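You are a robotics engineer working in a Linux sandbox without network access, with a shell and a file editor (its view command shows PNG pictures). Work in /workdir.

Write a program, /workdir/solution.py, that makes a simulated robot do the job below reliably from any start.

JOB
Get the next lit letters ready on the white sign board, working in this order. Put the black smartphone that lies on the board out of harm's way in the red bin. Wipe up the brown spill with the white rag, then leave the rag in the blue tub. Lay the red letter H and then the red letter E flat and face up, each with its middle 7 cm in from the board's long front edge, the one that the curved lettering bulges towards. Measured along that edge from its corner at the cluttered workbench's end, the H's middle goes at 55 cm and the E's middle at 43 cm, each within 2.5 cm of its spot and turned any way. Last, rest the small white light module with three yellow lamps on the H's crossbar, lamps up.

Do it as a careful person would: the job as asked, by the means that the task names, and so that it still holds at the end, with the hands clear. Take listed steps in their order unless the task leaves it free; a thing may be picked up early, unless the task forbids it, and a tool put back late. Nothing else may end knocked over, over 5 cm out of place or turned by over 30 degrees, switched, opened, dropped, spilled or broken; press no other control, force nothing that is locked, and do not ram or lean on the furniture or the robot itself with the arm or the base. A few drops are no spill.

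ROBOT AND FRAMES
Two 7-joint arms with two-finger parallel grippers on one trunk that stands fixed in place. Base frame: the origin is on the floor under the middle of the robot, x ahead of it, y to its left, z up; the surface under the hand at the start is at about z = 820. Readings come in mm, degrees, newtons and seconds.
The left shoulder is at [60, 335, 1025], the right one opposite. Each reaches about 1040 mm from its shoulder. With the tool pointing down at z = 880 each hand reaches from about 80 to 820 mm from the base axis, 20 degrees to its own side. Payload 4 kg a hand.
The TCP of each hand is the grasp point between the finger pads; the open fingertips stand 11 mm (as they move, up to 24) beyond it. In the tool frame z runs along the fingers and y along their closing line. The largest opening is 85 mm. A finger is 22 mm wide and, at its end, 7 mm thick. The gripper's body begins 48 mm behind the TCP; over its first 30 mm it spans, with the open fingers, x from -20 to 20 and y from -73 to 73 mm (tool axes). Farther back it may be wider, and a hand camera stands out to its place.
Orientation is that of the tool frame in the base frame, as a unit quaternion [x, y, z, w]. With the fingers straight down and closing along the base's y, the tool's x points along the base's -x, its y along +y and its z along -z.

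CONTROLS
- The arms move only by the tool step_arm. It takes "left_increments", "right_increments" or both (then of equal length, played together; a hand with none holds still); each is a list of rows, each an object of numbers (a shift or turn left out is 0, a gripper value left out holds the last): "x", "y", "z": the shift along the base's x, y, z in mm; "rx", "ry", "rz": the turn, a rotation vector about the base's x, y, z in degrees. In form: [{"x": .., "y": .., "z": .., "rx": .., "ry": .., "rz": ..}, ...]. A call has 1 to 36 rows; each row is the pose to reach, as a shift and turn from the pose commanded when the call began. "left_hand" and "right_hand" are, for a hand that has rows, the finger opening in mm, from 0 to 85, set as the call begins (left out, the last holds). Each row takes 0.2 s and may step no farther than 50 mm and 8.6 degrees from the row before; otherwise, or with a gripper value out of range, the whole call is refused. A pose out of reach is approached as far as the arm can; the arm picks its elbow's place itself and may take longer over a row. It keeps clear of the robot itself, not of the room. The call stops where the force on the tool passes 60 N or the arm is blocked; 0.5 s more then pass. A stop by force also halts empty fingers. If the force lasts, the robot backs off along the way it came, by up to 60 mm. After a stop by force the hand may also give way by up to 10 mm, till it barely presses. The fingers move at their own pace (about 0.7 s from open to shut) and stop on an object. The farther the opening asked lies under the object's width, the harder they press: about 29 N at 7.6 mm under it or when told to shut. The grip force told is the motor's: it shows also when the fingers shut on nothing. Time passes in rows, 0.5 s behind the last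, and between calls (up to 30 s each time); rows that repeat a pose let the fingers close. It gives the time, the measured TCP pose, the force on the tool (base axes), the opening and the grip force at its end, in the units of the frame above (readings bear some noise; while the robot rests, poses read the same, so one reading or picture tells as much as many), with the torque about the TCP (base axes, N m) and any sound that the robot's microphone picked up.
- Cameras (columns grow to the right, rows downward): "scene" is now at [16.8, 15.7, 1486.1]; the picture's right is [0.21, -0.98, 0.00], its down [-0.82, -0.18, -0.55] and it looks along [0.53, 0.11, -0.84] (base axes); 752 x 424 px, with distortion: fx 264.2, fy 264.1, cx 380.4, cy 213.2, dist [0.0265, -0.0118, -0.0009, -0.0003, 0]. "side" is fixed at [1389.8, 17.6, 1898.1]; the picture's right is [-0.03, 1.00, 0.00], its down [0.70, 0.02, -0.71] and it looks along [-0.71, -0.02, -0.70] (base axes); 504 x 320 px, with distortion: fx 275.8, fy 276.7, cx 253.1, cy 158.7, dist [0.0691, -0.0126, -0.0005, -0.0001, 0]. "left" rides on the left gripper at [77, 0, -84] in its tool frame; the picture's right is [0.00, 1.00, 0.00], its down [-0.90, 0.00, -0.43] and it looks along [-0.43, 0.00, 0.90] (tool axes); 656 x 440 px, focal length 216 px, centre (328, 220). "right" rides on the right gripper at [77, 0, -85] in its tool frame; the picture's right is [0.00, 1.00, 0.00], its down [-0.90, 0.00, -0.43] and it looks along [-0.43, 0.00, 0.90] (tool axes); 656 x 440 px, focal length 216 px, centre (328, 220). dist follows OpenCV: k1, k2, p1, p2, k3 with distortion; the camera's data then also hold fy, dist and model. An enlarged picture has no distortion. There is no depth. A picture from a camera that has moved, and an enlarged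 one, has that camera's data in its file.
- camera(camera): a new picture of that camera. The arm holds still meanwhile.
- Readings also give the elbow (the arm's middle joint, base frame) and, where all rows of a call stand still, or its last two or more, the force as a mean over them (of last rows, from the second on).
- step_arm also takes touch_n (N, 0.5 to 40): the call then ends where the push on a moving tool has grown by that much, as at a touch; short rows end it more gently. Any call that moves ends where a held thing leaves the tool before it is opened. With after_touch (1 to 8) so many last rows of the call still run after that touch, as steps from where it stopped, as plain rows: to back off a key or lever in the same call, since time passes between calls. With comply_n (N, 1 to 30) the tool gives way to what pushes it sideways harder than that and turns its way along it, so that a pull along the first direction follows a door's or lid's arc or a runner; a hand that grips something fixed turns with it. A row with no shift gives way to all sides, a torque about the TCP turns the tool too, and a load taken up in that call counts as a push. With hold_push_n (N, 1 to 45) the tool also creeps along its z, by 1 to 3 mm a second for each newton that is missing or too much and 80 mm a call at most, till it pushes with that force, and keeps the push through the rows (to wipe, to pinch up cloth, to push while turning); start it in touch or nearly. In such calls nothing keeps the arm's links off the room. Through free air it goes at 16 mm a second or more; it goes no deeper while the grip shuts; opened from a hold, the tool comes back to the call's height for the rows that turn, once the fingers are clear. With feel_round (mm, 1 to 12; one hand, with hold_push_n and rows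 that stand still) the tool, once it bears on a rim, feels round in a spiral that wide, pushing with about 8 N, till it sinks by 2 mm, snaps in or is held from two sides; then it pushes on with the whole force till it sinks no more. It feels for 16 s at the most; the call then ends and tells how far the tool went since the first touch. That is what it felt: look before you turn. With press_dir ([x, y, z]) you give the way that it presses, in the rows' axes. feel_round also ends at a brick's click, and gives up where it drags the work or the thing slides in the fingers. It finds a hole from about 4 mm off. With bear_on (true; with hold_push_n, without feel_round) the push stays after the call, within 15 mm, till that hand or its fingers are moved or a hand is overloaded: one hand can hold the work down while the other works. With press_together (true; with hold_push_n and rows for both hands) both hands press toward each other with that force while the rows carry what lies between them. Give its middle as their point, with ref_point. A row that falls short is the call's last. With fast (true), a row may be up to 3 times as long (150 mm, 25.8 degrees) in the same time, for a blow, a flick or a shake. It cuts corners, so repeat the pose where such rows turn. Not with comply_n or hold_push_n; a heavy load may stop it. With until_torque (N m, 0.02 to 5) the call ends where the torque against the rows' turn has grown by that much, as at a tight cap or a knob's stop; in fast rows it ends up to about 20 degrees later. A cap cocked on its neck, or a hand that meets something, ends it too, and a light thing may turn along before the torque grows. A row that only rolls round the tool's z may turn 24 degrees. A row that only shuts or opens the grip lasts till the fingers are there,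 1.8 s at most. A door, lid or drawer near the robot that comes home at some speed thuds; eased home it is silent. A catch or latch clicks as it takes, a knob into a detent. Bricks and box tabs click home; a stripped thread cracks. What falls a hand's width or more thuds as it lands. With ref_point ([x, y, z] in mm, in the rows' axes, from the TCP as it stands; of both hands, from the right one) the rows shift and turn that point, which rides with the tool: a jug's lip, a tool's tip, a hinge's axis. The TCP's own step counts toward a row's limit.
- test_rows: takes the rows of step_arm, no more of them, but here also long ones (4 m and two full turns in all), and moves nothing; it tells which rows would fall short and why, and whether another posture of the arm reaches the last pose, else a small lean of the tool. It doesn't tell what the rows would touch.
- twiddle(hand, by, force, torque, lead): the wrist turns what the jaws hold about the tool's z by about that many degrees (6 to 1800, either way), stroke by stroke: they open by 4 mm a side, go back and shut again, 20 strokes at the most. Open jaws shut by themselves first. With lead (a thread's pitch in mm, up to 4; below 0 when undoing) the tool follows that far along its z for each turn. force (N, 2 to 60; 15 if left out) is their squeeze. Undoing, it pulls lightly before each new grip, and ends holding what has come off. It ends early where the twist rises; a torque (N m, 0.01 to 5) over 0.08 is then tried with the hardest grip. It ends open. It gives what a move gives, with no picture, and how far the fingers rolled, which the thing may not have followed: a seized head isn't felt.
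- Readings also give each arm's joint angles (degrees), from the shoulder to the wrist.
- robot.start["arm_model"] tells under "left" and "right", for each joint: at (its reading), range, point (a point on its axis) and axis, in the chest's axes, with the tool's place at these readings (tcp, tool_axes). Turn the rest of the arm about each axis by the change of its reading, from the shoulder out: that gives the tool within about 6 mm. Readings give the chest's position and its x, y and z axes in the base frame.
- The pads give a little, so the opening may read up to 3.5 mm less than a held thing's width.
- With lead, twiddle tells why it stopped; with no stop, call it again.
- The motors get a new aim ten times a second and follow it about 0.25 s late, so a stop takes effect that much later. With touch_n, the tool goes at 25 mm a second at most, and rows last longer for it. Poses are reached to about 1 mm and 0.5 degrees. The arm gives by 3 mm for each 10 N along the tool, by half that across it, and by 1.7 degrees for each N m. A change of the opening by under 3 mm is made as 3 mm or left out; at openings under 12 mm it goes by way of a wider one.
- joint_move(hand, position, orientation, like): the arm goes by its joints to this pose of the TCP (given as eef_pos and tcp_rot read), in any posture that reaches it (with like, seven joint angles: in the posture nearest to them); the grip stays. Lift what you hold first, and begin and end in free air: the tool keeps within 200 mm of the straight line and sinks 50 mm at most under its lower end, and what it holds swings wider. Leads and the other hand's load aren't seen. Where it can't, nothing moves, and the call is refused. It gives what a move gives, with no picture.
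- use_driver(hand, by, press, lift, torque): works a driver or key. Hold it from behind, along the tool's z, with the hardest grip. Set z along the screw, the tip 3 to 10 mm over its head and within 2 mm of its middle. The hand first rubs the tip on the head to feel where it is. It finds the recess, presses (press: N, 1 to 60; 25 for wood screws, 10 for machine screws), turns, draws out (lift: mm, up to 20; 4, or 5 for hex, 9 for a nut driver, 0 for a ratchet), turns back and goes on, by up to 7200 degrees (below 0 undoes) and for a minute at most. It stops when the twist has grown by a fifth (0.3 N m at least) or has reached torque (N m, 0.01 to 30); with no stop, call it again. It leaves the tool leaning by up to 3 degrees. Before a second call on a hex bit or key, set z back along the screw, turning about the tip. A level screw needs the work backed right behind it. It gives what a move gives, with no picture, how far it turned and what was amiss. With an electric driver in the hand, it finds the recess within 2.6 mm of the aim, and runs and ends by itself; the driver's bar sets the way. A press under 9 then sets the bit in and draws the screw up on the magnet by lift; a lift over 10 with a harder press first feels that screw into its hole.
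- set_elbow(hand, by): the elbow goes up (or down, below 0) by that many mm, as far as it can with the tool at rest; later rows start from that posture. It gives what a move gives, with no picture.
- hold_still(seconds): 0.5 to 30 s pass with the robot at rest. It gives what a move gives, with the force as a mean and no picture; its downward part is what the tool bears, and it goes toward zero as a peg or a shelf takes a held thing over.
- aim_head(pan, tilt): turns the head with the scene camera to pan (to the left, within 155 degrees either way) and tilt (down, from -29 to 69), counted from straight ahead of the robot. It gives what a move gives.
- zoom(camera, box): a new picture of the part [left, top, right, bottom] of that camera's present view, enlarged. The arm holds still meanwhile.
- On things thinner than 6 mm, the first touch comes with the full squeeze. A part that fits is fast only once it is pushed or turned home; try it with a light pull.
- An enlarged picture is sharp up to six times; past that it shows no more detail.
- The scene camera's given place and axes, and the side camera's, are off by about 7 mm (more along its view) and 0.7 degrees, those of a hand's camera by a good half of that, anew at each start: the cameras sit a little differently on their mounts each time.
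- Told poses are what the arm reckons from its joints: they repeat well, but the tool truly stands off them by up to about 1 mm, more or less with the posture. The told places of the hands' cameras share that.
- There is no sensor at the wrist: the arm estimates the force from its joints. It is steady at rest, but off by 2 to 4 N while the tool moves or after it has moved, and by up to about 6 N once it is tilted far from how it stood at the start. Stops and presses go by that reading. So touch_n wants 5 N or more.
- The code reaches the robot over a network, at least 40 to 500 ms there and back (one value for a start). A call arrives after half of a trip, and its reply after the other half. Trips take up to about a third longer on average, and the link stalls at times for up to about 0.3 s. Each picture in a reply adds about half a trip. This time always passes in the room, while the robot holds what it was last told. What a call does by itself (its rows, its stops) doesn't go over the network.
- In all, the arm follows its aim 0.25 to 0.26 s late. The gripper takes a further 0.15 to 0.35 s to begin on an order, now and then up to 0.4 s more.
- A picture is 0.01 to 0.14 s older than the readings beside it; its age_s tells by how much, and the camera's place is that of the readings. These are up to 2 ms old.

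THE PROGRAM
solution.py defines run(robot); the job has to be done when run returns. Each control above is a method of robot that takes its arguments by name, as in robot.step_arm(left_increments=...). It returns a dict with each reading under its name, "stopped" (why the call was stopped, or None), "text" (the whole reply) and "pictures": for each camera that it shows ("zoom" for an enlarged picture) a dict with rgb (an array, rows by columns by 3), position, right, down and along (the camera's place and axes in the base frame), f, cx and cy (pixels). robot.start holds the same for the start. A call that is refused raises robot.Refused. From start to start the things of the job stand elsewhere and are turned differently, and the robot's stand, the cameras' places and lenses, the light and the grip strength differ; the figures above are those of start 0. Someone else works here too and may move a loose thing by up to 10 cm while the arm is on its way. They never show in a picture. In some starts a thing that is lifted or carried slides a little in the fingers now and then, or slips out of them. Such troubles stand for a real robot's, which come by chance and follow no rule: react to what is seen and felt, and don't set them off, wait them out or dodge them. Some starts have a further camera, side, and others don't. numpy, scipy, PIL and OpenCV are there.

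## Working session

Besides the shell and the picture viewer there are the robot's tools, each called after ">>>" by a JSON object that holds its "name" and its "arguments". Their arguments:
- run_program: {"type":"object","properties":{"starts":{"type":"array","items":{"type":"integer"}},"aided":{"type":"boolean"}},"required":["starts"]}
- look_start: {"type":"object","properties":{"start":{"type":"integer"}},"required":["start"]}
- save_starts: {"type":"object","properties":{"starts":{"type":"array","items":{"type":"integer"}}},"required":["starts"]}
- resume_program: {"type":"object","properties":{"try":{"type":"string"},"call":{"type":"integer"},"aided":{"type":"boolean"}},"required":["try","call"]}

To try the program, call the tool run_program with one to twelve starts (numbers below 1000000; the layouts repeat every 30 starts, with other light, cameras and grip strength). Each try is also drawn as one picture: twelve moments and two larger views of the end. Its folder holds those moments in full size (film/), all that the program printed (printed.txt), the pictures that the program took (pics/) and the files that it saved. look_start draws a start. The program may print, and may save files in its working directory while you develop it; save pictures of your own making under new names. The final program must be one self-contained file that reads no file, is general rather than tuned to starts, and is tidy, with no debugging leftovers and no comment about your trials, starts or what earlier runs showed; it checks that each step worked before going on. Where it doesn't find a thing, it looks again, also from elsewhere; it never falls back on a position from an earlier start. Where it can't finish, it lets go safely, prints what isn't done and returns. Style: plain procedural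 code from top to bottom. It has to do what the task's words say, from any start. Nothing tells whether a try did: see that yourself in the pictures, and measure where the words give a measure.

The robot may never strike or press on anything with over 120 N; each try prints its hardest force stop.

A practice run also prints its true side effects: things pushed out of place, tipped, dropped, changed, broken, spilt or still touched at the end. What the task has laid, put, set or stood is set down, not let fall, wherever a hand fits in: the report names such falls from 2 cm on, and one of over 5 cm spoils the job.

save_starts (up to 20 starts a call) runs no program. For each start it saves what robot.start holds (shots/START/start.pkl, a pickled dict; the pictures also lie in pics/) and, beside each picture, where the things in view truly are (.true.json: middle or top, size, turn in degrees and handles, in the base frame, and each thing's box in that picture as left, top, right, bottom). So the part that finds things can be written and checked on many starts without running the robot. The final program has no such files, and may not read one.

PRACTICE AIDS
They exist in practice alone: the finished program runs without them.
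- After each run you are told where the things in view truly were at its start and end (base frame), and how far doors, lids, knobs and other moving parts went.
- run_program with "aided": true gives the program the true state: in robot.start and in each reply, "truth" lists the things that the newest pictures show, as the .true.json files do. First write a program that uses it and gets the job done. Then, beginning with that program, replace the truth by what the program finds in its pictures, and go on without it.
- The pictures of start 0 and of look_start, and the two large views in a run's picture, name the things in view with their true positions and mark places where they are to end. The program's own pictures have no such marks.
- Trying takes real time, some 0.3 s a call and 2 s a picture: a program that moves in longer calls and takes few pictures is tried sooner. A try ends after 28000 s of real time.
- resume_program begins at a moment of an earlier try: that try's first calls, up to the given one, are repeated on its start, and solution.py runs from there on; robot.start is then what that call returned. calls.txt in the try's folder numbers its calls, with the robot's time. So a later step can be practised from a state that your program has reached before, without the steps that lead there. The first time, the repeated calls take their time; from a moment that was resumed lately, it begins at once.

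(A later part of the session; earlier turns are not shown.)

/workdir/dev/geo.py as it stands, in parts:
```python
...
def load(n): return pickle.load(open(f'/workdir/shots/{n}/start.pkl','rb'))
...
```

View /workdir/dev/m1.png

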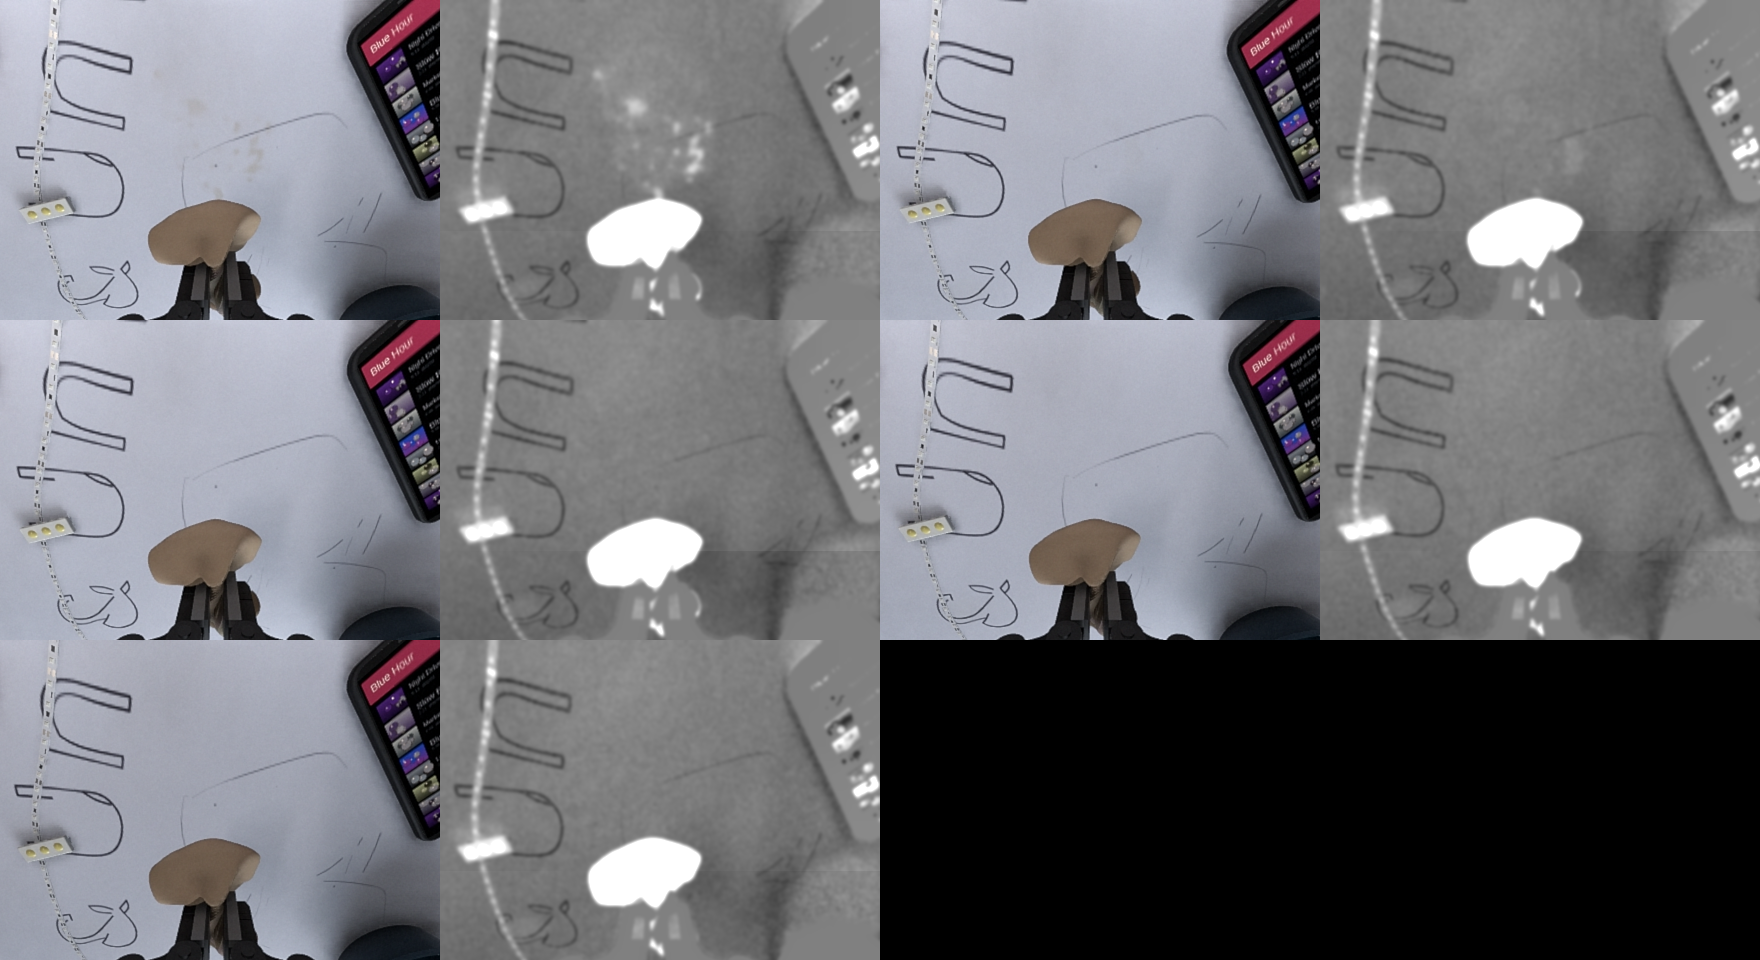

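```bash
cd /workdir; ls; ls dev dev/parts; cat dev/parts/a_head.py
```

```text
dev
pics
runs
shots
solution.py
start0
dev:
base.py
binmeas.py
calib.py
col.py
data.py
geo.py
grid.py
m1.png
m2.png
meas2.py
mont.py
parts
summ.py
t2.py
tv.py

dev/parts:
a_head.py
b_vision.py
motion0.py
"""Tidy the sign board and lay out the letters H and E and the light module, with the left arm and its camera.

Lengths are in mm and angles in degrees, in the base frame.
A place is (x, y, yaw) on the board. A pose of the tool is (x, y, z, yaw, pitch, roll): yaw is the heading of the
camera's side of the hand, and with pitch and roll 0 the fingers point straight down.
"""
import cv2
import numpy as np
from scipy.optimize import least_squares
from scipy.spatial.transform import Rotation

BOARD_Z = 820.0
BOARD_SIZE = (1300.0, 780.0)

# Each thing is a set of upright blocks: middle x, y, half length, half width, corner radius, bottom, top.
# Its x axis runs along its long side; "foot" scales the outline at the board, "turns" is the period of its outline.
SHAPES = {
    "phone": dict(colour="black", turns=180, foot=1.0, blocks=[(0, 0, 77, 37, 11, 1, 9)]),
    "tub": dict(colour="blue", turns=10, foot=0.8, blocks=[(0, 0, 69, 69, 69, 0, 47)]),
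    "bin": dict(colour="red", turns=360, spin=45, foot=0.955, blocks=[
        (0, 0, 115, 74, 3, 0, 68), (0, 72, 115, 2, 0, 0, 125), (0, -72, 115, 2, 0, 0, 125),
        (-113, 0, 2, 74, 0, 0, 125), (113, 69, 2, 5, 0, 0, 125), (113, -69, 2, 5, 0, 0, 125)]),
    "H": dict(colour="red", turns=180, foot=1.0, blocks=[
        (0, 25, 50, 10, 0, 0, 10), (0, -25, 50, 10, 0, 0, 10), (0, 0, 10, 35, 0, 0, 10)]),
    "E": dict(colour="red", turns=360, foot=1.0, blocks=[
        (0, 22, 50, 10.5, 0, 0, 10), (40, 0, 10, 32.5, 0, 0, 10), (-40, 0, 10, 32.5, 0, 0, 10),
        (0, 4.5, 10, 28, 0, 0, 10)]),
    "module": dict(colour="yellow", turns=180, foot=1.0, blocks=[(0, 0, 22, 7.5, 0, 0, 5)],
                   marks=[(x, 0, 4, 4, 4, 5, 6) for x in (-13, 0, 13)]),
    "rag": dict(colour="cloth", turns=10, foot=1.0, blocks=[(0, 0, 50, 50, 50, 0, 25)],
                marks=[(0, 0, 52, 52, 52, 5, 12)]),
}

world = {}


# ---------------------------------------------------------------- geometry

def unit(angle):
    return np.array([np.cos(np.radians(angle)), np.sin(np.radians(angle))])


def heading(vector):
    return np.degrees(np.arctan2(vector[1], vector[0]))


def wrap(angle, period=360):
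    return (angle + period / 2) % period - period / 2


def turned(xy, angle):
    c, s = unit(angle)
    return np.asarray(xy, float) @ np.array([[c, s], [-s, c]])


def ramp(value, low, high):
    return np.clip((value - low) / (high - low), 0, 1)


def hull_points(name, block):
    """Points round the bottom and the top of one block of a thing, in the thing's own axes."""
    x, y, half_x, half_y, radius, bottom, top = block
    angles = np.radians(np.arange(7.5, 360, 15) if radius > 3 else np.arange(45, 360, 90))
    out = np.stack([np.cos(angles), np.sin(angles)], 1)
    ring = (x, y) + np.sign(out) * (half_x - radius, half_y - radius) + radius * out
    scales = np.interp([bottom, top], [0, height_of(name)], [SHAPES[name]["foot"], 1])
    return np.vstack([np.c_[ring * s, np.full(len(ring), BOARD_Z + z)] for s, z in zip(scales, (bottom, top))])


def height_of(name):
    return max(block[6] for block in SHAPES[name]["blocks"])


def placed(points, place):
    return np.c_[turned(points[:, :2], place[2]) + place[:2], points[:, 2:]]
```

```bash
cd /workdir; cat dev/parts/b_vision.py
```

```text
# ---------------------------------------------------------------- pictures

def prepare(picture, opening):
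    """Split a hand camera picture into soft colour maps, judged against the white of the board."""
    rgb = picture["rgb"].astype(np.float32)
    rows = int(230 + 20 * opening / 85)
    clear = rgb[:rows].reshape(-1, 3)
    lightness = clear.min(1)
    white = np.median(clear[lightness > 0.6 * np.percentile(lightness, 90)], axis=0)
    r, g, b = np.moveaxis(cv2.GaussianBlur(rgb, (0, 0), 0.8) / white.astype(np.float32) + 0.04, 2, 0)
    redness, warmth = np.log(r / g), np.log((r + g) / (2 * b))
    brown = ramp(np.log(g / b), 0.2, 0.35) * ramp(redness, 0.08, 0.16)
    red = ramp(redness, 0.2, 0.45) * (1 - brown)
    dim = ramp(g, 0.55, 0.35)
    blue = ramp(cv2.GaussianBlur(warmth, (0, 0), 1.5), -0.05, -0.12) * ramp(g, 0.7, 0.5)
    solid = np.maximum(dim, red)
    valid = np.zeros_like(g)
    valid[:rows] = 1
    tint = cv2.GaussianBlur(np.clip(warmth, -0.06, 0.12) * (1 - solid), (0, 0), 1.5)
    coarse = cv2.resize((128 + 1000 * tint[:rows]).astype(np.uint8), None, fx=0.1, fy=0.1, interpolation=cv2.INTER_AREA)
    backdrop = cv2.medianBlur(cv2.copyMakeBorder(coarse, 15, 15, 15, 15, cv2.BORDER_REFLECT), 31)[15:-15, 15:-15]
    tint[:rows] -= (cv2.resize(backdrop.astype(np.float32), (tint.shape[1], rows)) - 127.5) / 1000
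    return dict(
        picture, valid=valid, solid=solid, red=red, brown=brown, blue=blue, warmth=warmth, light=g, tint=tint,
        black=cv2.morphologyEx(solid, cv2.MORPH_CLOSE, np.ones((5, 5))),
        yellow=ramp(warmth, 0.1, 0.3) * ramp(redness, 0.2, 0.1) * (1 - solid),
        cloth=ramp(tint, 0.01, 0.03) * (1 - solid))


def camera_of(picture, mount=None):
    """Place and axes (right, down, along as columns) of the camera, with the error of its mount taken out."""
    mount = world["mount"] if mount is None else mount
    axes = np.array([picture["right"], picture["down"], picture["along"]], float).T
    return picture["position"] + axes @ mount[:3], axes @ Rotation.from_rotvec(mount[3:], degrees=True).as_matrix()


def project(picture, points):
    position, axes = camera_of(picture)
    seen = (points - position) @ axes
    pixels = picture["f"] * seen[..., :2] / np.maximum(seen[..., 2:], 1e-3) + (picture["cx"], picture["cy"]) - 0.5
    return np.clip(pixels, -1e4, 1e4)


def on_board(picture, pixels, mount=None):
    position, axes = camera_of(picture, mount)
    rays = np.c_[(pixels + 0.5 - (picture["cx"], picture["cy"])) / picture["f"], np.ones(len(pixels))] @ axes.T
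    return (position + rays * (BOARD_Z - position[2]) / rays[:, 2:])[:, :2]


def grid_over(low, high, step):
    """Points of a map of the board whose columns run along x and whose rows run along y."""
    return np.stack(np.meshgrid(np.arange(low[0], high[0], step), np.arange(low[1], high[1], step)), -1)


def top_view(picture, layers, grid, height=0.0):
    """The named colour maps as seen from straight above, on the level of that height; 0 where nothing is seen."""
    points = np.dstack([grid, np.full(grid.shape[:2], BOARD_Z + height)])
    pixels = project(picture, points).astype(np.float32)
    return [cv2.remap(picture[layer] * picture["valid"], pixels, None, cv2.INTER_LINEAR) for layer in layers]


def fused_view(pictures, layer, grid, height=0.0):
    """The mean of a colour map over several pictures, in which the nearer ones count more, and where it is known."""
    total, weights = 0, 0
    for picture in pictures:
        colour, valid = top_view(picture, (layer, "valid"), grid, height)
        position = camera_of(picture)[0]
        weight = (((grid - position[:2]) ** 2).sum(2) / 1e5 + (position[2] - BOARD_Z) ** 2 / 1e5) ** -2
        total, weights = total + weight * colour, weights + weight * valid
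    return (total / np.maximum(weights, 1e-9)).astype(np.float32), weights > 0


def match_lettering(first, second, step, reach):
    """Pairs of grid indices at which two top views show the same bit of lettering."""
    (image_a, mask_a), (image_b, mask_b) = first, second
    corners = cv2.goodFeaturesToTrack(image_a, 60, 0.05, 14, mask=mask_a & mask_b, blockSize=15)
    half, search = 16, int(reach / step)
    wide = half + search
    pairs = []
    for u, v in [] if corners is None else corners[:, 0].astype(int):
        if min(u, v) < wide or v + wide >= image_a.shape[0] or u + wide >= image_a.shape[1]:
            continue
        score = cv2.matchTemplate(image_b[v - wide:v + wide + 1, u - wide:u + wide + 1],
                                  image_a[v - half:v + half + 1, u - half:u + half + 1], cv2.TM_CCOEFF_NORMED)
        _, best, _, (c, r) = cv2.minMaxLoc(score)
        if best > 0.7 and 0 < min(c, r) and max(c, r) < 2 * search:
            before, after = np.array([score[r, c - 1], score[r - 1, c]]), np.array([score[r, c + 1], score[r + 1, c]])
            fine = 0.5 * (before - after) / (before + after - 2 * best - 1e-9)
            pairs.append([(u, v), np.array([u + c, v + r]) - search + fine])
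    return np.array(pairs, float).reshape(-1, 2, 2)


def calibrate(pictures):
    """Find how the camera truly sits on the hand: the lettering must lie at the same place in all pictures."""
    step, low = 1.25, np.array([100.0, -300.0])
    grid = grid_over(low, (1000, 1000), step)
    world["mount"] = np.zeros(6)
    for reach in (20, 5):
        views = []
        for picture in pictures:
            paper = cv2.morphologyEx(1 - picture["solid"], cv2.MORPH_CLOSE, np.ones((5, 5))) > 0.5
            flat = cv2.erode((paper & (np.abs(cv2.blur(picture["warmth"], (7, 7))) < 0.05)).astype(np.float32), None)
            ink, usable = top_view(dict(picture, flat=flat), ("light", "flat"), grid)
            position = camera_of(picture)[0]
            usable = (usable > 0.9) & (np.linalg.norm(grid - position[:2], axis=2) < 1.2 * (position[2] - BOARD_Z))
            ink = (ink / (cv2.GaussianBlur(ink, (0, 0), 4) + 0.01) - 1) * usable
            views.append((cv2.GaussianBlur(ink, (0, 0), 1.2), cv2.erode(usable.astype(np.uint8), np.ones((25, 25)))))
        matches = []
        for i, first in enumerate(pictures):
            for j, second in enumerate(pictures[:i]):
                pairs = low + step * match_lettering(views[i], views[j], step, reach)
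                level = np.full(len(pairs), BOARD_Z)
                matches.append((first, project(first, np.c_[pairs[:, 0], level]),
                                second, project(second, np.c_[pairs[:, 1], level])))

        def misfit(mount):
            gaps = [(on_board(a, at_a, mount) - on_board(b, at_b, mount)).ravel() for a, at_a, b, at_b in matches]
            return np.concatenate(gaps + [mount / (10, 10, 16, 1.2, 1.2, 1.2)])

        result = least_squares(misfit, world["mount"], loss="soft_l1" if reach > 5 else "cauchy", f_scale=0.5)
        world["mount"] = result.x
        world["dbg"] = (views, matches, result)  #DEV
    return len(result.fun) > 60 and np.median(np.abs(result.fun)) < 1.0


def straight_line(points):
    """A point and the direction of the line on which most of the points lie, and how many these are."""
    count = len(points)
    best = np.zeros(count, bool)
    for i in range(0, count - count // 4, 3):
        across = turned(points[i + count // 4] - points[i], 90)
        near = np.abs((points - points[i]) @ across) < 2.5 * np.linalg.norm(across)
        best = near if near.sum() > best.sum() else best
    if best.sum() < 2:
        return np.zeros(2), np.zeros(2), 0
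    middle = points[best].mean(0)
    return middle, np.linalg.svd(points[best] - middle, full_matrices=False)[2][0], best.sum()


def find_board(pictures):
    """The corner of the board at the workbench's end and the heading of its front edge from there, or None."""
    grid = grid_over((20, -650), (500, 700), 1.5)
    light, known = fused_view(pictures, "light", grid)
    white = cv2.morphologyEx((light > 0.6).astype(np.uint8), cv2.MORPH_OPEN, np.ones((9, 9)))
    _, labels, stats, _ = cv2.connectedComponentsWithStats(white)
    if len(stats) < 2:
        return None
    board = labels == 1 + np.argmax(stats[1:, cv2.CC_STAT_AREA])
    rows, columns = np.nonzero(board.any(1))[0], board.argmax(1)
    rows = rows[known[rows, np.maximum(columns[rows] - 5, 0)]]
    front, along, on_front = straight_line(grid[rows, columns[rows]])
    columns, rows = np.nonzero(board.any(0))[0], board.argmax(0)
    columns = columns[known[np.maximum(rows[columns] - 5, 0), columns]]
    along = along * np.sign(along[1])
    side = grid[rows[columns], columns]
    depth = (side - front) @ turned(along, -90)
    end, inward, on_end = straight_line(side[(depth > 8) & (depth < 150)])
    if on_front < 200 or on_end < 40 or abs(inward @ along) > 0.5:
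        return None
    run = np.linalg.solve(np.c_[along, inward], end - front)[0]
    return np.array([*(front + run * along), heading(along)])


def board_point(along, inward):
    corner = world["board"]
    return corner[:2] + turned((along, -inward), corner[2])


def within_board(xy, margin=0.0):
    corner = world["board"]
    along, outward = np.moveaxis(turned(xy - corner[:2], -corner[2]), -1, 0)
    return (along > margin) & (along < BOARD_SIZE[0]) & (-outward > margin) & (-outward < BOARD_SIZE[1] - margin)


# ---------------------------------------------------------------- finding things

def looks_of(name):
    return [hull_points(name, block) for block in SHAPES[name].get("marks", SHAPES[name]["blocks"])]


def draw(outlines, low, step, shape):
    image = np.zeros(shape, np.uint8)
    for outline in outlines:
        corners = cv2.convexHull(np.round((outline - low) / step * 16).astype(np.int32))
        cv2.fillConvexPoly(image, corners, 255, cv2.LINE_AA, 4)
    return image.astype(np.float32) / 255


def shadows(parts, place, eye):
    """The outlines on the board's level that a thing's parts hide from the eye."""
    points = [placed(part, place) - eye for part in parts]
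    return [eye[:2] + p[:, :2] * (BOARD_Z - eye[2]) / np.minimum(p[:, 2:], -20) for p in points]


def ring_round(image, width):
    """A band round a drawn shape, with a thin gap that allows for blur."""
    distance = cv2.distanceTransform((image < 0.5).astype(np.uint8), cv2.DIST_L2, 3)
    return ((distance > 0.3 * width) & (distance <= 1.3 * width)).astype(np.float32)


def rough_places(name, pictures, low, high):
    """The few places in that region at which the thing's outline best fits its colour."""
    parts = looks_of(name)
    size = np.abs(np.vstack(parts)[:, :2]).max()
    step = max(size / 15, 1.5)
    grid = grid_over(low, high, step)
    colour, _ = fused_view(pictures, SHAPES[name]["colour"], grid, parts[0][-1, 2] - BOARD_Z)
    half = int(1.6 * size / step)
    best, best_yaw = np.full(colour.shape, -1.0), np.zeros(colour.shape)
    for yaw in range(0, SHAPES[name]["turns"], 10):
        inside = draw([turned(part[:, :2], yaw) for part in parts], -half * step, step, (2 * half + 1,) * 2)
        ring = ring_round(inside, 2.5)
        score = cv2.filter2D(colour, -1, inside / inside.sum() - ring / ring.sum(), borderType=cv2.BORDER_CONSTANT)
        best_yaw[score > best] = yaw
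        best = np.maximum(best, score)
    best[~within_board(grid, -10)] = -1
    places = []
    while len(places) < 3 and best.max() > 0.15:
        peak = np.unravel_index(best.argmax(), best.shape)
        places.append(np.array([*grid[peak], best_yaw[peak]]))
        best[np.linalg.norm(grid - grid[peak], axis=2) < size] = -1
    return places


def views_of(name, pictures, place):
    """Top views round a thing from the three pictures that show it best."""
    parts = looks_of(name)
    size = np.abs(np.vstack(parts)[:, :2]).max()
    views = []
    for picture in pictures:
        eye = camera_of(picture)[0]
        outlines = shadows(parts, place, eye)
        low, high = np.vstack(outlines).min(0) - 0.7 * size, np.vstack(outlines).max(0) + 0.7 * size
        step = (high - low).max() / 200
        layers = (SHAPES[name]["colour"], "solid", "valid")
        colour, solid, valid = top_view(picture, layers, grid_over(low, high, step))
        inside = draw(outlines, low, step, valid.shape)
        seen = (inside * valid).sum() / inside.sum()
        if seen > 0.5:
            bare = valid - np.maximum(solid, colour)
            views.append(dict(weight=seen ** 4 / np.linalg.norm(eye - [*place[:2], BOARD_Z]) ** 2, eye=eye, low=low,
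                              step=step, colour=colour, valid=valid,
                              gain=cv2.GaussianBlur(colour - bare, (0, 0), 1.5) / inside.sum()))
    return sorted(views, key=lambda view: -view["weight"])[:3]


def fit_place(name, pictures, guess):
    """Shift and turn a thing till its outline covers its colour; gives the place and how well it stands out there."""
    parts, turns = looks_of(name), SHAPES[name]["turns"]
    size = np.abs(np.vstack(parts)[:, :2]).max()
    views = views_of(name, pictures, guess)
    if not views:
        return guess, 0.0

    def outline(view, at):
        return draw(shadows(parts, at, view["eye"]), view["low"], view["step"], view["valid"].shape)

    def cover(at):
        return sum(view["weight"] * (outline(view, at) * view["gain"]).sum() for view in views)

    moves = [move for move in np.vstack([np.eye(3), -np.eye(3)]) * (1, 1, 60 / size * (turns > 10)) if move.any()]
    ends = []
    for spin in range(0, turns, SHAPES[name].get("spin", 180)):
        place, stride = guess + (0, 0, spin), size / 12
        best = cover(place)
        while stride > 0.15:
            scores = [cover(place + stride * move) for move in moves]
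            if max(scores) > best:
                best, place = max(scores), place + stride * moves[np.argmax(scores)]
            else:
                stride /= 2
        ends.append((best, place))
    place = max(ends, key=lambda end: end[0])[1]
    world["ends"] = sorted([round(float(e[0] / sum(v["weight"] for v in views)), 3) for e in ends if abs(wrap(e[1][2] - place[2])) > 30 or e[1] is place])[::-1][:2]  #DEV
    merits = []
    for view in views:
        inside = outline(view, place)
        areas = (inside, ring_round(inside, size / 7 / view["step"]))
        shares = [(area * view["colour"]).sum() / max((area * view["valid"]).sum(), 1) for area in areas]
        merits.append(shares[0] - shares[1])
    return place, np.average(merits, weights=[view["weight"] for view in views])


def find(name, pictures, near=None, within=140.0):
    """The place of a thing in these pictures (anywhere on the board, or near a point), or None."""
    low, high = ((50, -300), (1150, 1150)) if near is None else (near[:2] - within, near[:2] + within)
    fits = [fit_place(name, pictures, guess) for guess in rough_places(name, pictures, low, high)]
    if not fits:
        world["merits"] = []  #DEV
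        return None
    place, merit = fit_place(name, pictures, max(fits, key=lambda fit: fit[1])[0])
    world["merits"] = [round(float(merit), 2)] + sorted([round(float(f[1]), 2) for f in fits if np.linalg.norm(f[0][:2] - place[:2]) > 30])[::-1][:1] + [world["ends"]]  #DEV
    return place if merit > LEAST_MERIT[name] else None

LEAST_MERIT = dict.fromkeys(SHAPES, 0.2)
```

```bash
cd /workdir; cat dev/parts/motion0.py; cat dev/tv.py; cat dev/data.py; cat solution.py | tail -80
```

```text
import numpy as np, cv2, pickle, time
from scipy.spatial.transform import Rotation
SHOULDER = np.array([60.0, 335.0, 1025.0])
WRIST = 309.5
REACH = (250.0, 729.0)
world = {}

def unit(a):
    return np.array([np.cos(np.radians(a)), np.sin(np.radians(a))])

def wrap(a, period=360):
    return (a + period / 2) % period - period / 2

def bearing(xy):
    return np.degrees(np.arctan2(xy[1] - SHOULDER[1], xy[0] - SHOULDER[0]))

def attitude(pose):
    return Rotation.from_euler("ZYX", [pose[3], -pose[4], 180 + pose[5]], degrees=True)

def tool_pose():
    now = world["now"]
    yaw, pitch, roll = Rotation.from_quat(now["left_tcp_rot"]).as_euler("ZYX", degrees=True)
    return np.array([*now["left_eef_pos"], yaw, -pitch, wrap(roll - 180)])

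def to_polar(pose, twist_near=0.0):
    az = bearing(pose)
    twist = twist_near + wrap(pose[3] - az - twist_near)
    return np.array([np.hypot(*(pose[:2] - SHOULDER[:2])), az, pose[2], twist, pose[4], pose[5]])

def from_polar(q):
    return np.array([*(SHOULDER[:2] + q[0] * unit(q[1])), q[2], q[3] + q[1], q[4], q[5]])

def stretch(pose):
    return np.linalg.norm(pose[:3] - WRIST * attitude(pose).as_matrix()[:, 2] - SHOULDER)

def send(robot, poses, **options):
    """Play tool poses as rows, in as few calls as the limits allow; False if the arm was stopped."""
    while poses:
        base = tool_pose()
        rows = []
        for pose in poses[:36]:
            turn = (attitude(pose) * attitude(base).inv()).as_rotvec(degrees=True)
            if np.linalg.norm(turn) > 165:
                break
            rows.append(dict(zip(("x", "y", "z", "rx", "ry", "rz"), map(float, [*(pose[:3] - base[:3]), *turn]))))
        poses = poses[len(rows):]
        world["now"] = robot.step_arm(left_increments=rows, **options)
        if world["now"]["stopped"] or "out of reach" in world["now"]["text"]:
            print("STOP", np.round(base), np.round(pose), world["now"]["text"][-300:])
            return False
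    return True

def travel(robot, *goals, step=40.0, **options):
    here = to_polar(tool_pose(), -world["now"]["left_joint angles"][6])
    poses = []
    for goal in goals:
        there = to_polar(np.r_[goal, 0, 0][:6])
        d = there - here
        length = np.linalg.norm([d[0], np.radians(d[1]) * max(here[0], there[0]), d[2]])
        turn = np.linalg.norm([d[1] + d[3], d[4], d[5]])
        n = int(max(length / step, turn / 7.5)) + 1
        poses += [from_polar(here + d * (i + 1) / n) for i in range(n)]
        here = there
    return send(robot, poses, **options)

def park_right(robot, goal):
    d = np.array(goal, float) - world["now"]["right_eef_pos"]
    n = int(np.linalg.norm(d) / 45) + 1
    world["now"] = robot.step_arm(right_increments=[dict(zip("xyz", map(float, d * (i + 1) / n))) for i in range(n)])

def shot(robot, tag, box=None):
    r = robot.camera(camera="left") if box is None else robot.zoom(camera="left", box=box)
    p = dict(list(r["pictures"].values())[0])
    p.update(tag=tag, pose=tool_pose(), opening=world["now"]["left_opening"], truth=r.get("truth"), joints=world["now"]["left_joint angles"])
    world.setdefault("shots", []).append(p)
import sys,time
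from data import *
exec(open('parts/a_head.py').read()+open('parts/b_vision.py').read())
TN={'phone':('black smartphone',90,180),'tub':('blue plastic tub',0,1),'bin':('parts bin',-90,360),'H':('red letter h',90,180),'E':('red letter e',90,360),'module':('light module',0,180),'rag':('white rag',0,1)}
def err(name,pl,th):
    if pl is None: return 'NONE'
    t=th[TN[name][0]]; d=pl[:2]-t['centre'][:2]
    return '%5.1f %5.1f %5.1f'%(d[0],d[1],wrap(pl[2]-t.get('yaw',0)-TN[name][1],TN[name][2]))
if __name__=='__main__':
  S=sets(); names=sys.argv[1].split(',')
  for n in S:
    P=[prepare(p,p['opening']) for p in get(S[n])]
    th={t['name']:t for p in P[:6] for t in p['truth']}
    t=time.time(); ok=calibrate(P[:6]); t1=time.time()-t
    b=world['board']=find_board(P[:6])
    if 'board' in names: print(n,ok,np.round(world['mount'],2),'%.1fs'%t1,'board',np.round(b-[*th['sign board']['top'][:2],0],1))
    for name in names:
        if name=='board': continue
        t=time.time(); pl=find(name,P[:6]); t1=time.time()-t; m=world['merits']
        q=[p for p in P if p['tag']==TN[name][0]][0]; th2={**th,**{t['name']:t for t in q['truth']}}
        t=time.time(); pl2=find(name,[q],near=np.array(th[TN[name][0]]['centre'],float)); t2=time.time()-t
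        print(n,name,err(name,pl,th),m[:3],'%.1fs'%t1,'| hover',err(name,pl2,th2),world['merits'][:3],'%.1fs'%t2)
import pickle,glob,numpy as np,cv2
def sets(pat='012_start*'):
    return {int(d.split('start')[-1]):d+'/shots.pkl' for d in sorted(glob.glob('/workdir/runs/'+pat))}
def get(f): return pickle.load(open(f,'rb'))
def sheet(ims,cols,path,w=None,labels=None):
    out=[]
    for i,m in enumerate(ims):
        m=np.ascontiguousarray(m if m.ndim==3 else np.repeat(m[...,None],3,2)).astype(np.uint8)
        if w: m=cv2.resize(m,(w,int(m.shape[0]*w/m.shape[1])),interpolation=cv2.INTER_AREA)
        if labels: cv2.putText(m,str(labels[i]),(3,14),0,0.5,(0,255,0),1)
        out.append(m)
    H=max(m.shape[0] for m in out); W=max(m.shape[1] for m in out)
    out=[np.pad(m,((0,H-m.shape[0]),(0,W-m.shape[1]),(0,0))) for m in out]
    while len(out)%cols: out.append(out[0]*0)
    cv2.imwrite(path,np.vstack([np.hstack(out[i:i+cols]) for i in range(0,len(out),cols)])[:,:,::-1])
def to_polar(pose, twist_near=0.0):
    az = bearing(pose)
    twist = twist_near + wrap(pose[3] - az - twist_near)
    return np.array([np.hypot(*(pose[:2] - SHOULDER[:2])), az, pose[2], twist, pose[4], pose[5]])

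def from_polar(q):
    return np.array([*(SHOULDER[:2] + q[0] * unit(q[1])), q[2], q[3] + q[1], q[4], q[5]])

def stretch(pose):
    return np.linalg.norm(pose[:3] - WRIST * attitude(pose).as_matrix()[:, 2] - SHOULDER)

def send(robot, poses, **options):
    """Play tool poses as rows, in as few calls as the limits allow; False if the arm was stopped."""
    while poses:
        base = tool_pose()
        rows = []
        for pose in poses[:36]:
            turn = (attitude(pose) * attitude(base).inv()).as_rotvec(degrees=True)
            if np.linalg.norm(turn) > 165:
                break
            rows.append(dict(zip(("x", "y", "z", "rx", "ry", "rz"), map(float, [*(pose[:3] - base[:3]), *turn]))))
        poses = poses[len(rows):]
        world["now"] = robot.step_arm(left_increments=rows, **options)
        if world["now"]["stopped"] or "out of reach" in world["now"]["text"]:
            print("STOP", np.round(base), np.round(pose), world["now"]["text"][-300:])
            return False
    return True

def travel(robot, *goals, step=40.0, **options):
    here = to_polar(tool_pose(), -world["now"]["left_joint angles"][6])
    poses = []
    for goal in goals:
        there = to_polar(np.r_[goal, 0, 0][:6])
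        d = there - here
        length = np.linalg.norm([d[0], np.radians(d[1]) * max(here[0], there[0]), d[2]])
        turn = np.linalg.norm([d[1] + d[3], d[4], d[5]])
        n = int(max(length / step, turn / 7.5)) + 1
        poses += [from_polar(here + d * (i + 1) / n) for i in range(n)]
        here = there
    return send(robot, poses, **options)

def park_right(robot, goal):
    d = np.array(goal, float) - world["now"]["right_eef_pos"]
    n = int(np.linalg.norm(d) / 45) + 1
    world["now"] = robot.step_arm(right_increments=[dict(zip("xyz", map(float, d * (i + 1) / n))) for i in range(n)])

def shot(robot, tag, box=None):
    r = robot.camera(camera="left") if box is None else robot.zoom(camera="left", box=box)
    p = dict(list(r["pictures"].values())[0])
    p.update(tag=tag, pose=tool_pose(), opening=world["now"]["left_opening"], truth=r.get("truth"), joints=world["now"]["left_joint angles"])
    world.setdefault("shots", []).append(p)

def within_reach(pose):
    q = to_polar(np.r_[pose, 0, 0][:6].astype(float))
    for _ in range(400):
        s = stretch(from_polar(q))
        if REACH[0] <= s <= REACH[1]:
            break
        q[0] += 1 if s < REACH[0] else -1
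    return from_polar(q)

def run(robot):
    world.clear(); world["now"]=robot.start
    p=dict(robot.start["pictures"]["left"]); p.update(tag="start",pose=tool_pose(),opening=85,truth=robot.start["truth"]); world["shots"]=[p]
    park_right(robot,[400,-560,1200])
    V=[(400,560,1090,90,5,0),(540,520,1180,20,35,0),(520,350,1120,0,10,0),(380,300,1060,-90,0,0),(330,-60,1150,-100,30,0)]
    v=np.array(V[0],float)
    world["now"]=robot.joint_move(hand="left",position=list(v[:3]),orientation=list(attitude(v).as_quat()),like=[-bearing(v),10,0,85,0,85,bearing(v)-v[3]])
    for k,v in enumerate(V):
        if k: travel(robot,v)
        shot(robot,"v%d"%k)
    th={t['name']:t for s in world['shots'] for t in s['truth']}
    for name,z,off in [("blue plastic tub",985,0),("white rag",955,0),("black smartphone",960,90),("parts bin",1060,90),("red letter h",915,90),("red letter e",915,90),("light module",895,0)]:
        t=th[name]; c=np.array(t['centre'][:2]); az=bearing(c)
        yaw=az+wrap(t.get('yaw',az)+off-az,180); pitch=0
        if name=="parts bin": yaw=az; pitch=20; c=c-90*unit(az)
        g=within_reach([*c,z,yaw,pitch]); h=tool_pose()
        travel(robot,within_reach([*h[:2],max(h[2],1010),*h[3:5]]),within_reach([*g[:2],max(z,1010),*g[3:5]]),g); shot(robot,name)
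    pickle.dump(world["shots"],open("shots.pkl","wb"))
    print(world["now"]["left_joint angles"])
```

View /workdir/start0/pics/000_side.png

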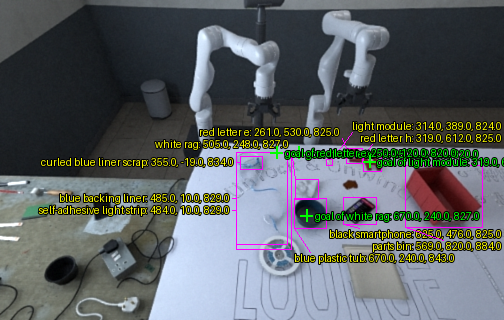

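View /workdir/start0/pics/000_scene.png

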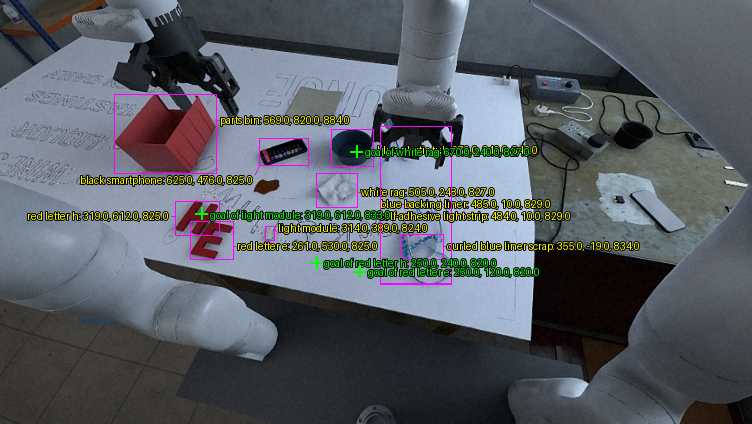

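```bash
cd /workdir; ls runs shots/0 shots/0/pics; cat shots/0/pics/*side.true.json | python3 -c "
import json,sys
d=json.load(sys.stdin)
for t in (d if isinstance(d,list) else d.get('things',d)): print(t)"; cat dev/base.py | head -40
```

```text
runs:
003_start0
004_start14
005_start14
006_start14
007_start14
007_start44
008_start104
008_start134
008_start14
008_start164
008_start194
008_start74
009_start0
010_start0
011_start225
011_start232
012_start240
012_start242
012_start244
012_start247
012_start250
012_start252
012_start255
012_start256
012_start257
012_start260
012_start262
012_start269

shots/0:
pics
start.pkl

shots/0/pics:
000_left.json
000_left.png
000_left.true.json
000_right.json
000_right.png
000_right.true.json
000_scene.json
000_scene.png
000_scene.true.json
000_side.json
000_side.png
000_side.true.json
{'name': 'black smartphone', 'centre': [625.0, 476.0, 825.0], 'size': [74.0, 154.0, 10.0], 'yaw': 41.0, 'tilt': 0, 'foot_top_z': [820.0, 829.0], 'box': [343, 197, 376, 224]}
{'name': 'parts bin', 'centre': [569.0, 820.0, 884.0], 'size': [150.0, 235.0, 125.0], 'yaw': 100.0, 'tilt': 0, 'foot_top_z': [821.0, 946.0], 'handles': [[682.0, 839.0, 886.0]], 'box': [405, 165, 482, 227]}
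{'name': 'white rag', 'centre': [505.0, 248.0, 827.0], 'corners': [[568.0, 267.0, 822.0], [479.0, 304.0, 840.0], [437.0, 243.0, 822.0], [540.0, 191.0, 821.0]], 'top_z': 846.0, 'own_corners': [[437.0, 243.0, 822.0], [458.0, 218.0, 821.0], [540.0, 191.0, 821.0], [508.0, 189.0, 827.0]], 'lies_open': 0.52, 'box': [295, 179, 318, 199]}
{'name': 'blue plastic tub', 'centre': [670.0, 240.0, 843.0], 'size': [140.0, 136.0, 47.0], 'yaw': -90.0, 'tilt': 0, 'foot_top_z': [820.0, 867.0], 'box': [294, 198, 326, 228]}
{'name': 'red letter h', 'centre': [319.0, 612.0, 825.0], 'size': [70.0, 100.0, 10.0], 'yaw': -90.0, 'tilt': 0, 'foot_top_z': [820.0, 830.0], 'box': [363, 155, 381, 171]}
{'name': 'sign board', 'top': [590.0, 300.0, 820.0], 'size': [1200.0, 780.0], 'yaw': -90.0}
{'name': 'red letter e', 'centre': [261.0, 530.0, 825.0], 'size': [65.0, 100.0, 10.0], 'yaw': -90.0, 'tilt': 0, 'foot_top_z': [820.0, 830.0], 'box': [346, 148, 362, 163]}
{'name': 'light module', 'centre': [314.0, 389.0, 824.0], 'size': [44.0, 15.0, 5.0], 'yaw': -167.0, 'tilt': 3, 'foot_top_z': [820.0, 827.0], 'box': [326, 159, 332, 165]}
{'name': 'curled blue liner scrap', 'centre': [355.0, -19.0, 834.0], 'corners': [[388.0, -92.0, 837.0], [376.0, 21.0, 829.0], [310.0, 0.0, 831.0], [385.0, -92.0, 838.0]], 'top_z': 852.0, 'own_corners': [[388.0, -92.0, 837.0], [385.0, 11.0, 829.0], [389.0, 13.0, 827.0], [388.0, -87.0, 837.0]], 'lies_open': 0.66, 'box': [240, 156, 262, 169]}
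{'name': 'blue backing liner', 'centre': [485.0, 10.0, 829.0], 'corners': [[830.0, 146.0, 829.0], [830.0, 146.0, 829.0], [262.0, -42.0, 821.0], [300.0, -118.0, 821.0]], 'top_z': 850.0, 'own_corners': [[412.0, 21.0, 826.0], [830.0, 146.0, 823.0], [830.0, 146.0, 829.0], [411.0, 17.0, 822.0]], 'lies_open': 0.99, 'box': [236, 152, 287, 244]}
{'name': 'self-adhesive light strip', 'centre': [484.0, 10.0, 829.0], 'corners': [[831.0, 145.0, 829.0], [831.0, 145.0, 829.0], [262.0, -43.0, 821.0], [301.0, -118.0, 821.0]], 'top_z': 849.0, 'own_corners': [[452.0, 5.0, 821.0], [831.0, 145.0, 823.0], [831.0, 145.0, 829.0], [451.0, 0.0, 821.0]], 'lies_open': 0.98, 'box': [236, 152, 291, 249]}
import numpy as np, cv2, pickle, time
from scipy.spatial.transform import Rotation as Rot
S={}
def keep(r):
    S['r']=r
    return r
def pose(h='left'):
    r=S['r']; return np.array(r[h+'_eef_pos'],float), Rot.from_quat(r[h+'_tcp_rot'])
def down(yaw,pitch=0,roll=0):
    # yaw: direction of the tool's x (camera side); pitch>0: fingers point towards the camera side
    c,s=np.cos(np.radians(yaw)),np.sin(np.radians(yaw))
    return Rot.from_matrix(np.array([[c,s,0],[s,-c,0],[0,0,-1]]).T)*Rot.from_euler('YX',[pitch,roll],degrees=True)
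def move(robot,p,R=None,h='left',step=40,turn=8,hand=None,rv=None,**kw):
    p0,R0=S.get(h) or pose(h)
    R=R0 if R is None else R
    d=np.array(p,float)-p0
    if rv is None: rv=(R*R0.inv()).as_rotvec(degrees=True)
    rv=np.array(rv,float)
    n=int(max(1,np.ceil(np.linalg.norm(d)/step),np.ceil(np.linalg.norm(rv)/turn)))
    done=0
    while done<n:
        m=min(36,n-done)
        rows=[dict(zip(['x','y','z','rx','ry','rz'],[float(v) for v in np.r_[d,rv]*(i+1)/n])) for i in range(m)]
        a={h+'_increments':rows}
        if hand is not None: a[h+'_hand']=hand
        r=keep(robot.step_arm(**a,**kw)); done+=m
        if r['stopped'] or 'out of reach' in r['text']: break
    ok=not r['stopped'] and 'out of reach' not in r['text']
    S[h]=(np.array(p,float),R) if ok else None
    if not ok: print('MOVE',np.round(p),r['text'].split('\n')[-1] if r['stopped'] else [l for l in r['text'].split('\n') if 'out of reach' in l])
    return r
def brief(r,h='left'):
    print(r['clock'],r[h+'_eef_pos'],r[h+'_contact_force'],r[h+'_torque'],r[h+'_opening'],r[h+'_grasp_force'],r[h+'_joint angles'],[l for l in r['text'].split('\n') if ':' not in l or 'sound' in l or 'heard' in l])
def grip(robot,w,h='left',n=3):
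    return keep(robot.step_arm(**{h+'_increments':[{}]*n,h+'_hand':w}))
def tr(robot):
    th={}
    for t in robot.start['truth']: th[t['name']]=t
    return th
def shot(robot,cam='left',box=None,name=None):
```

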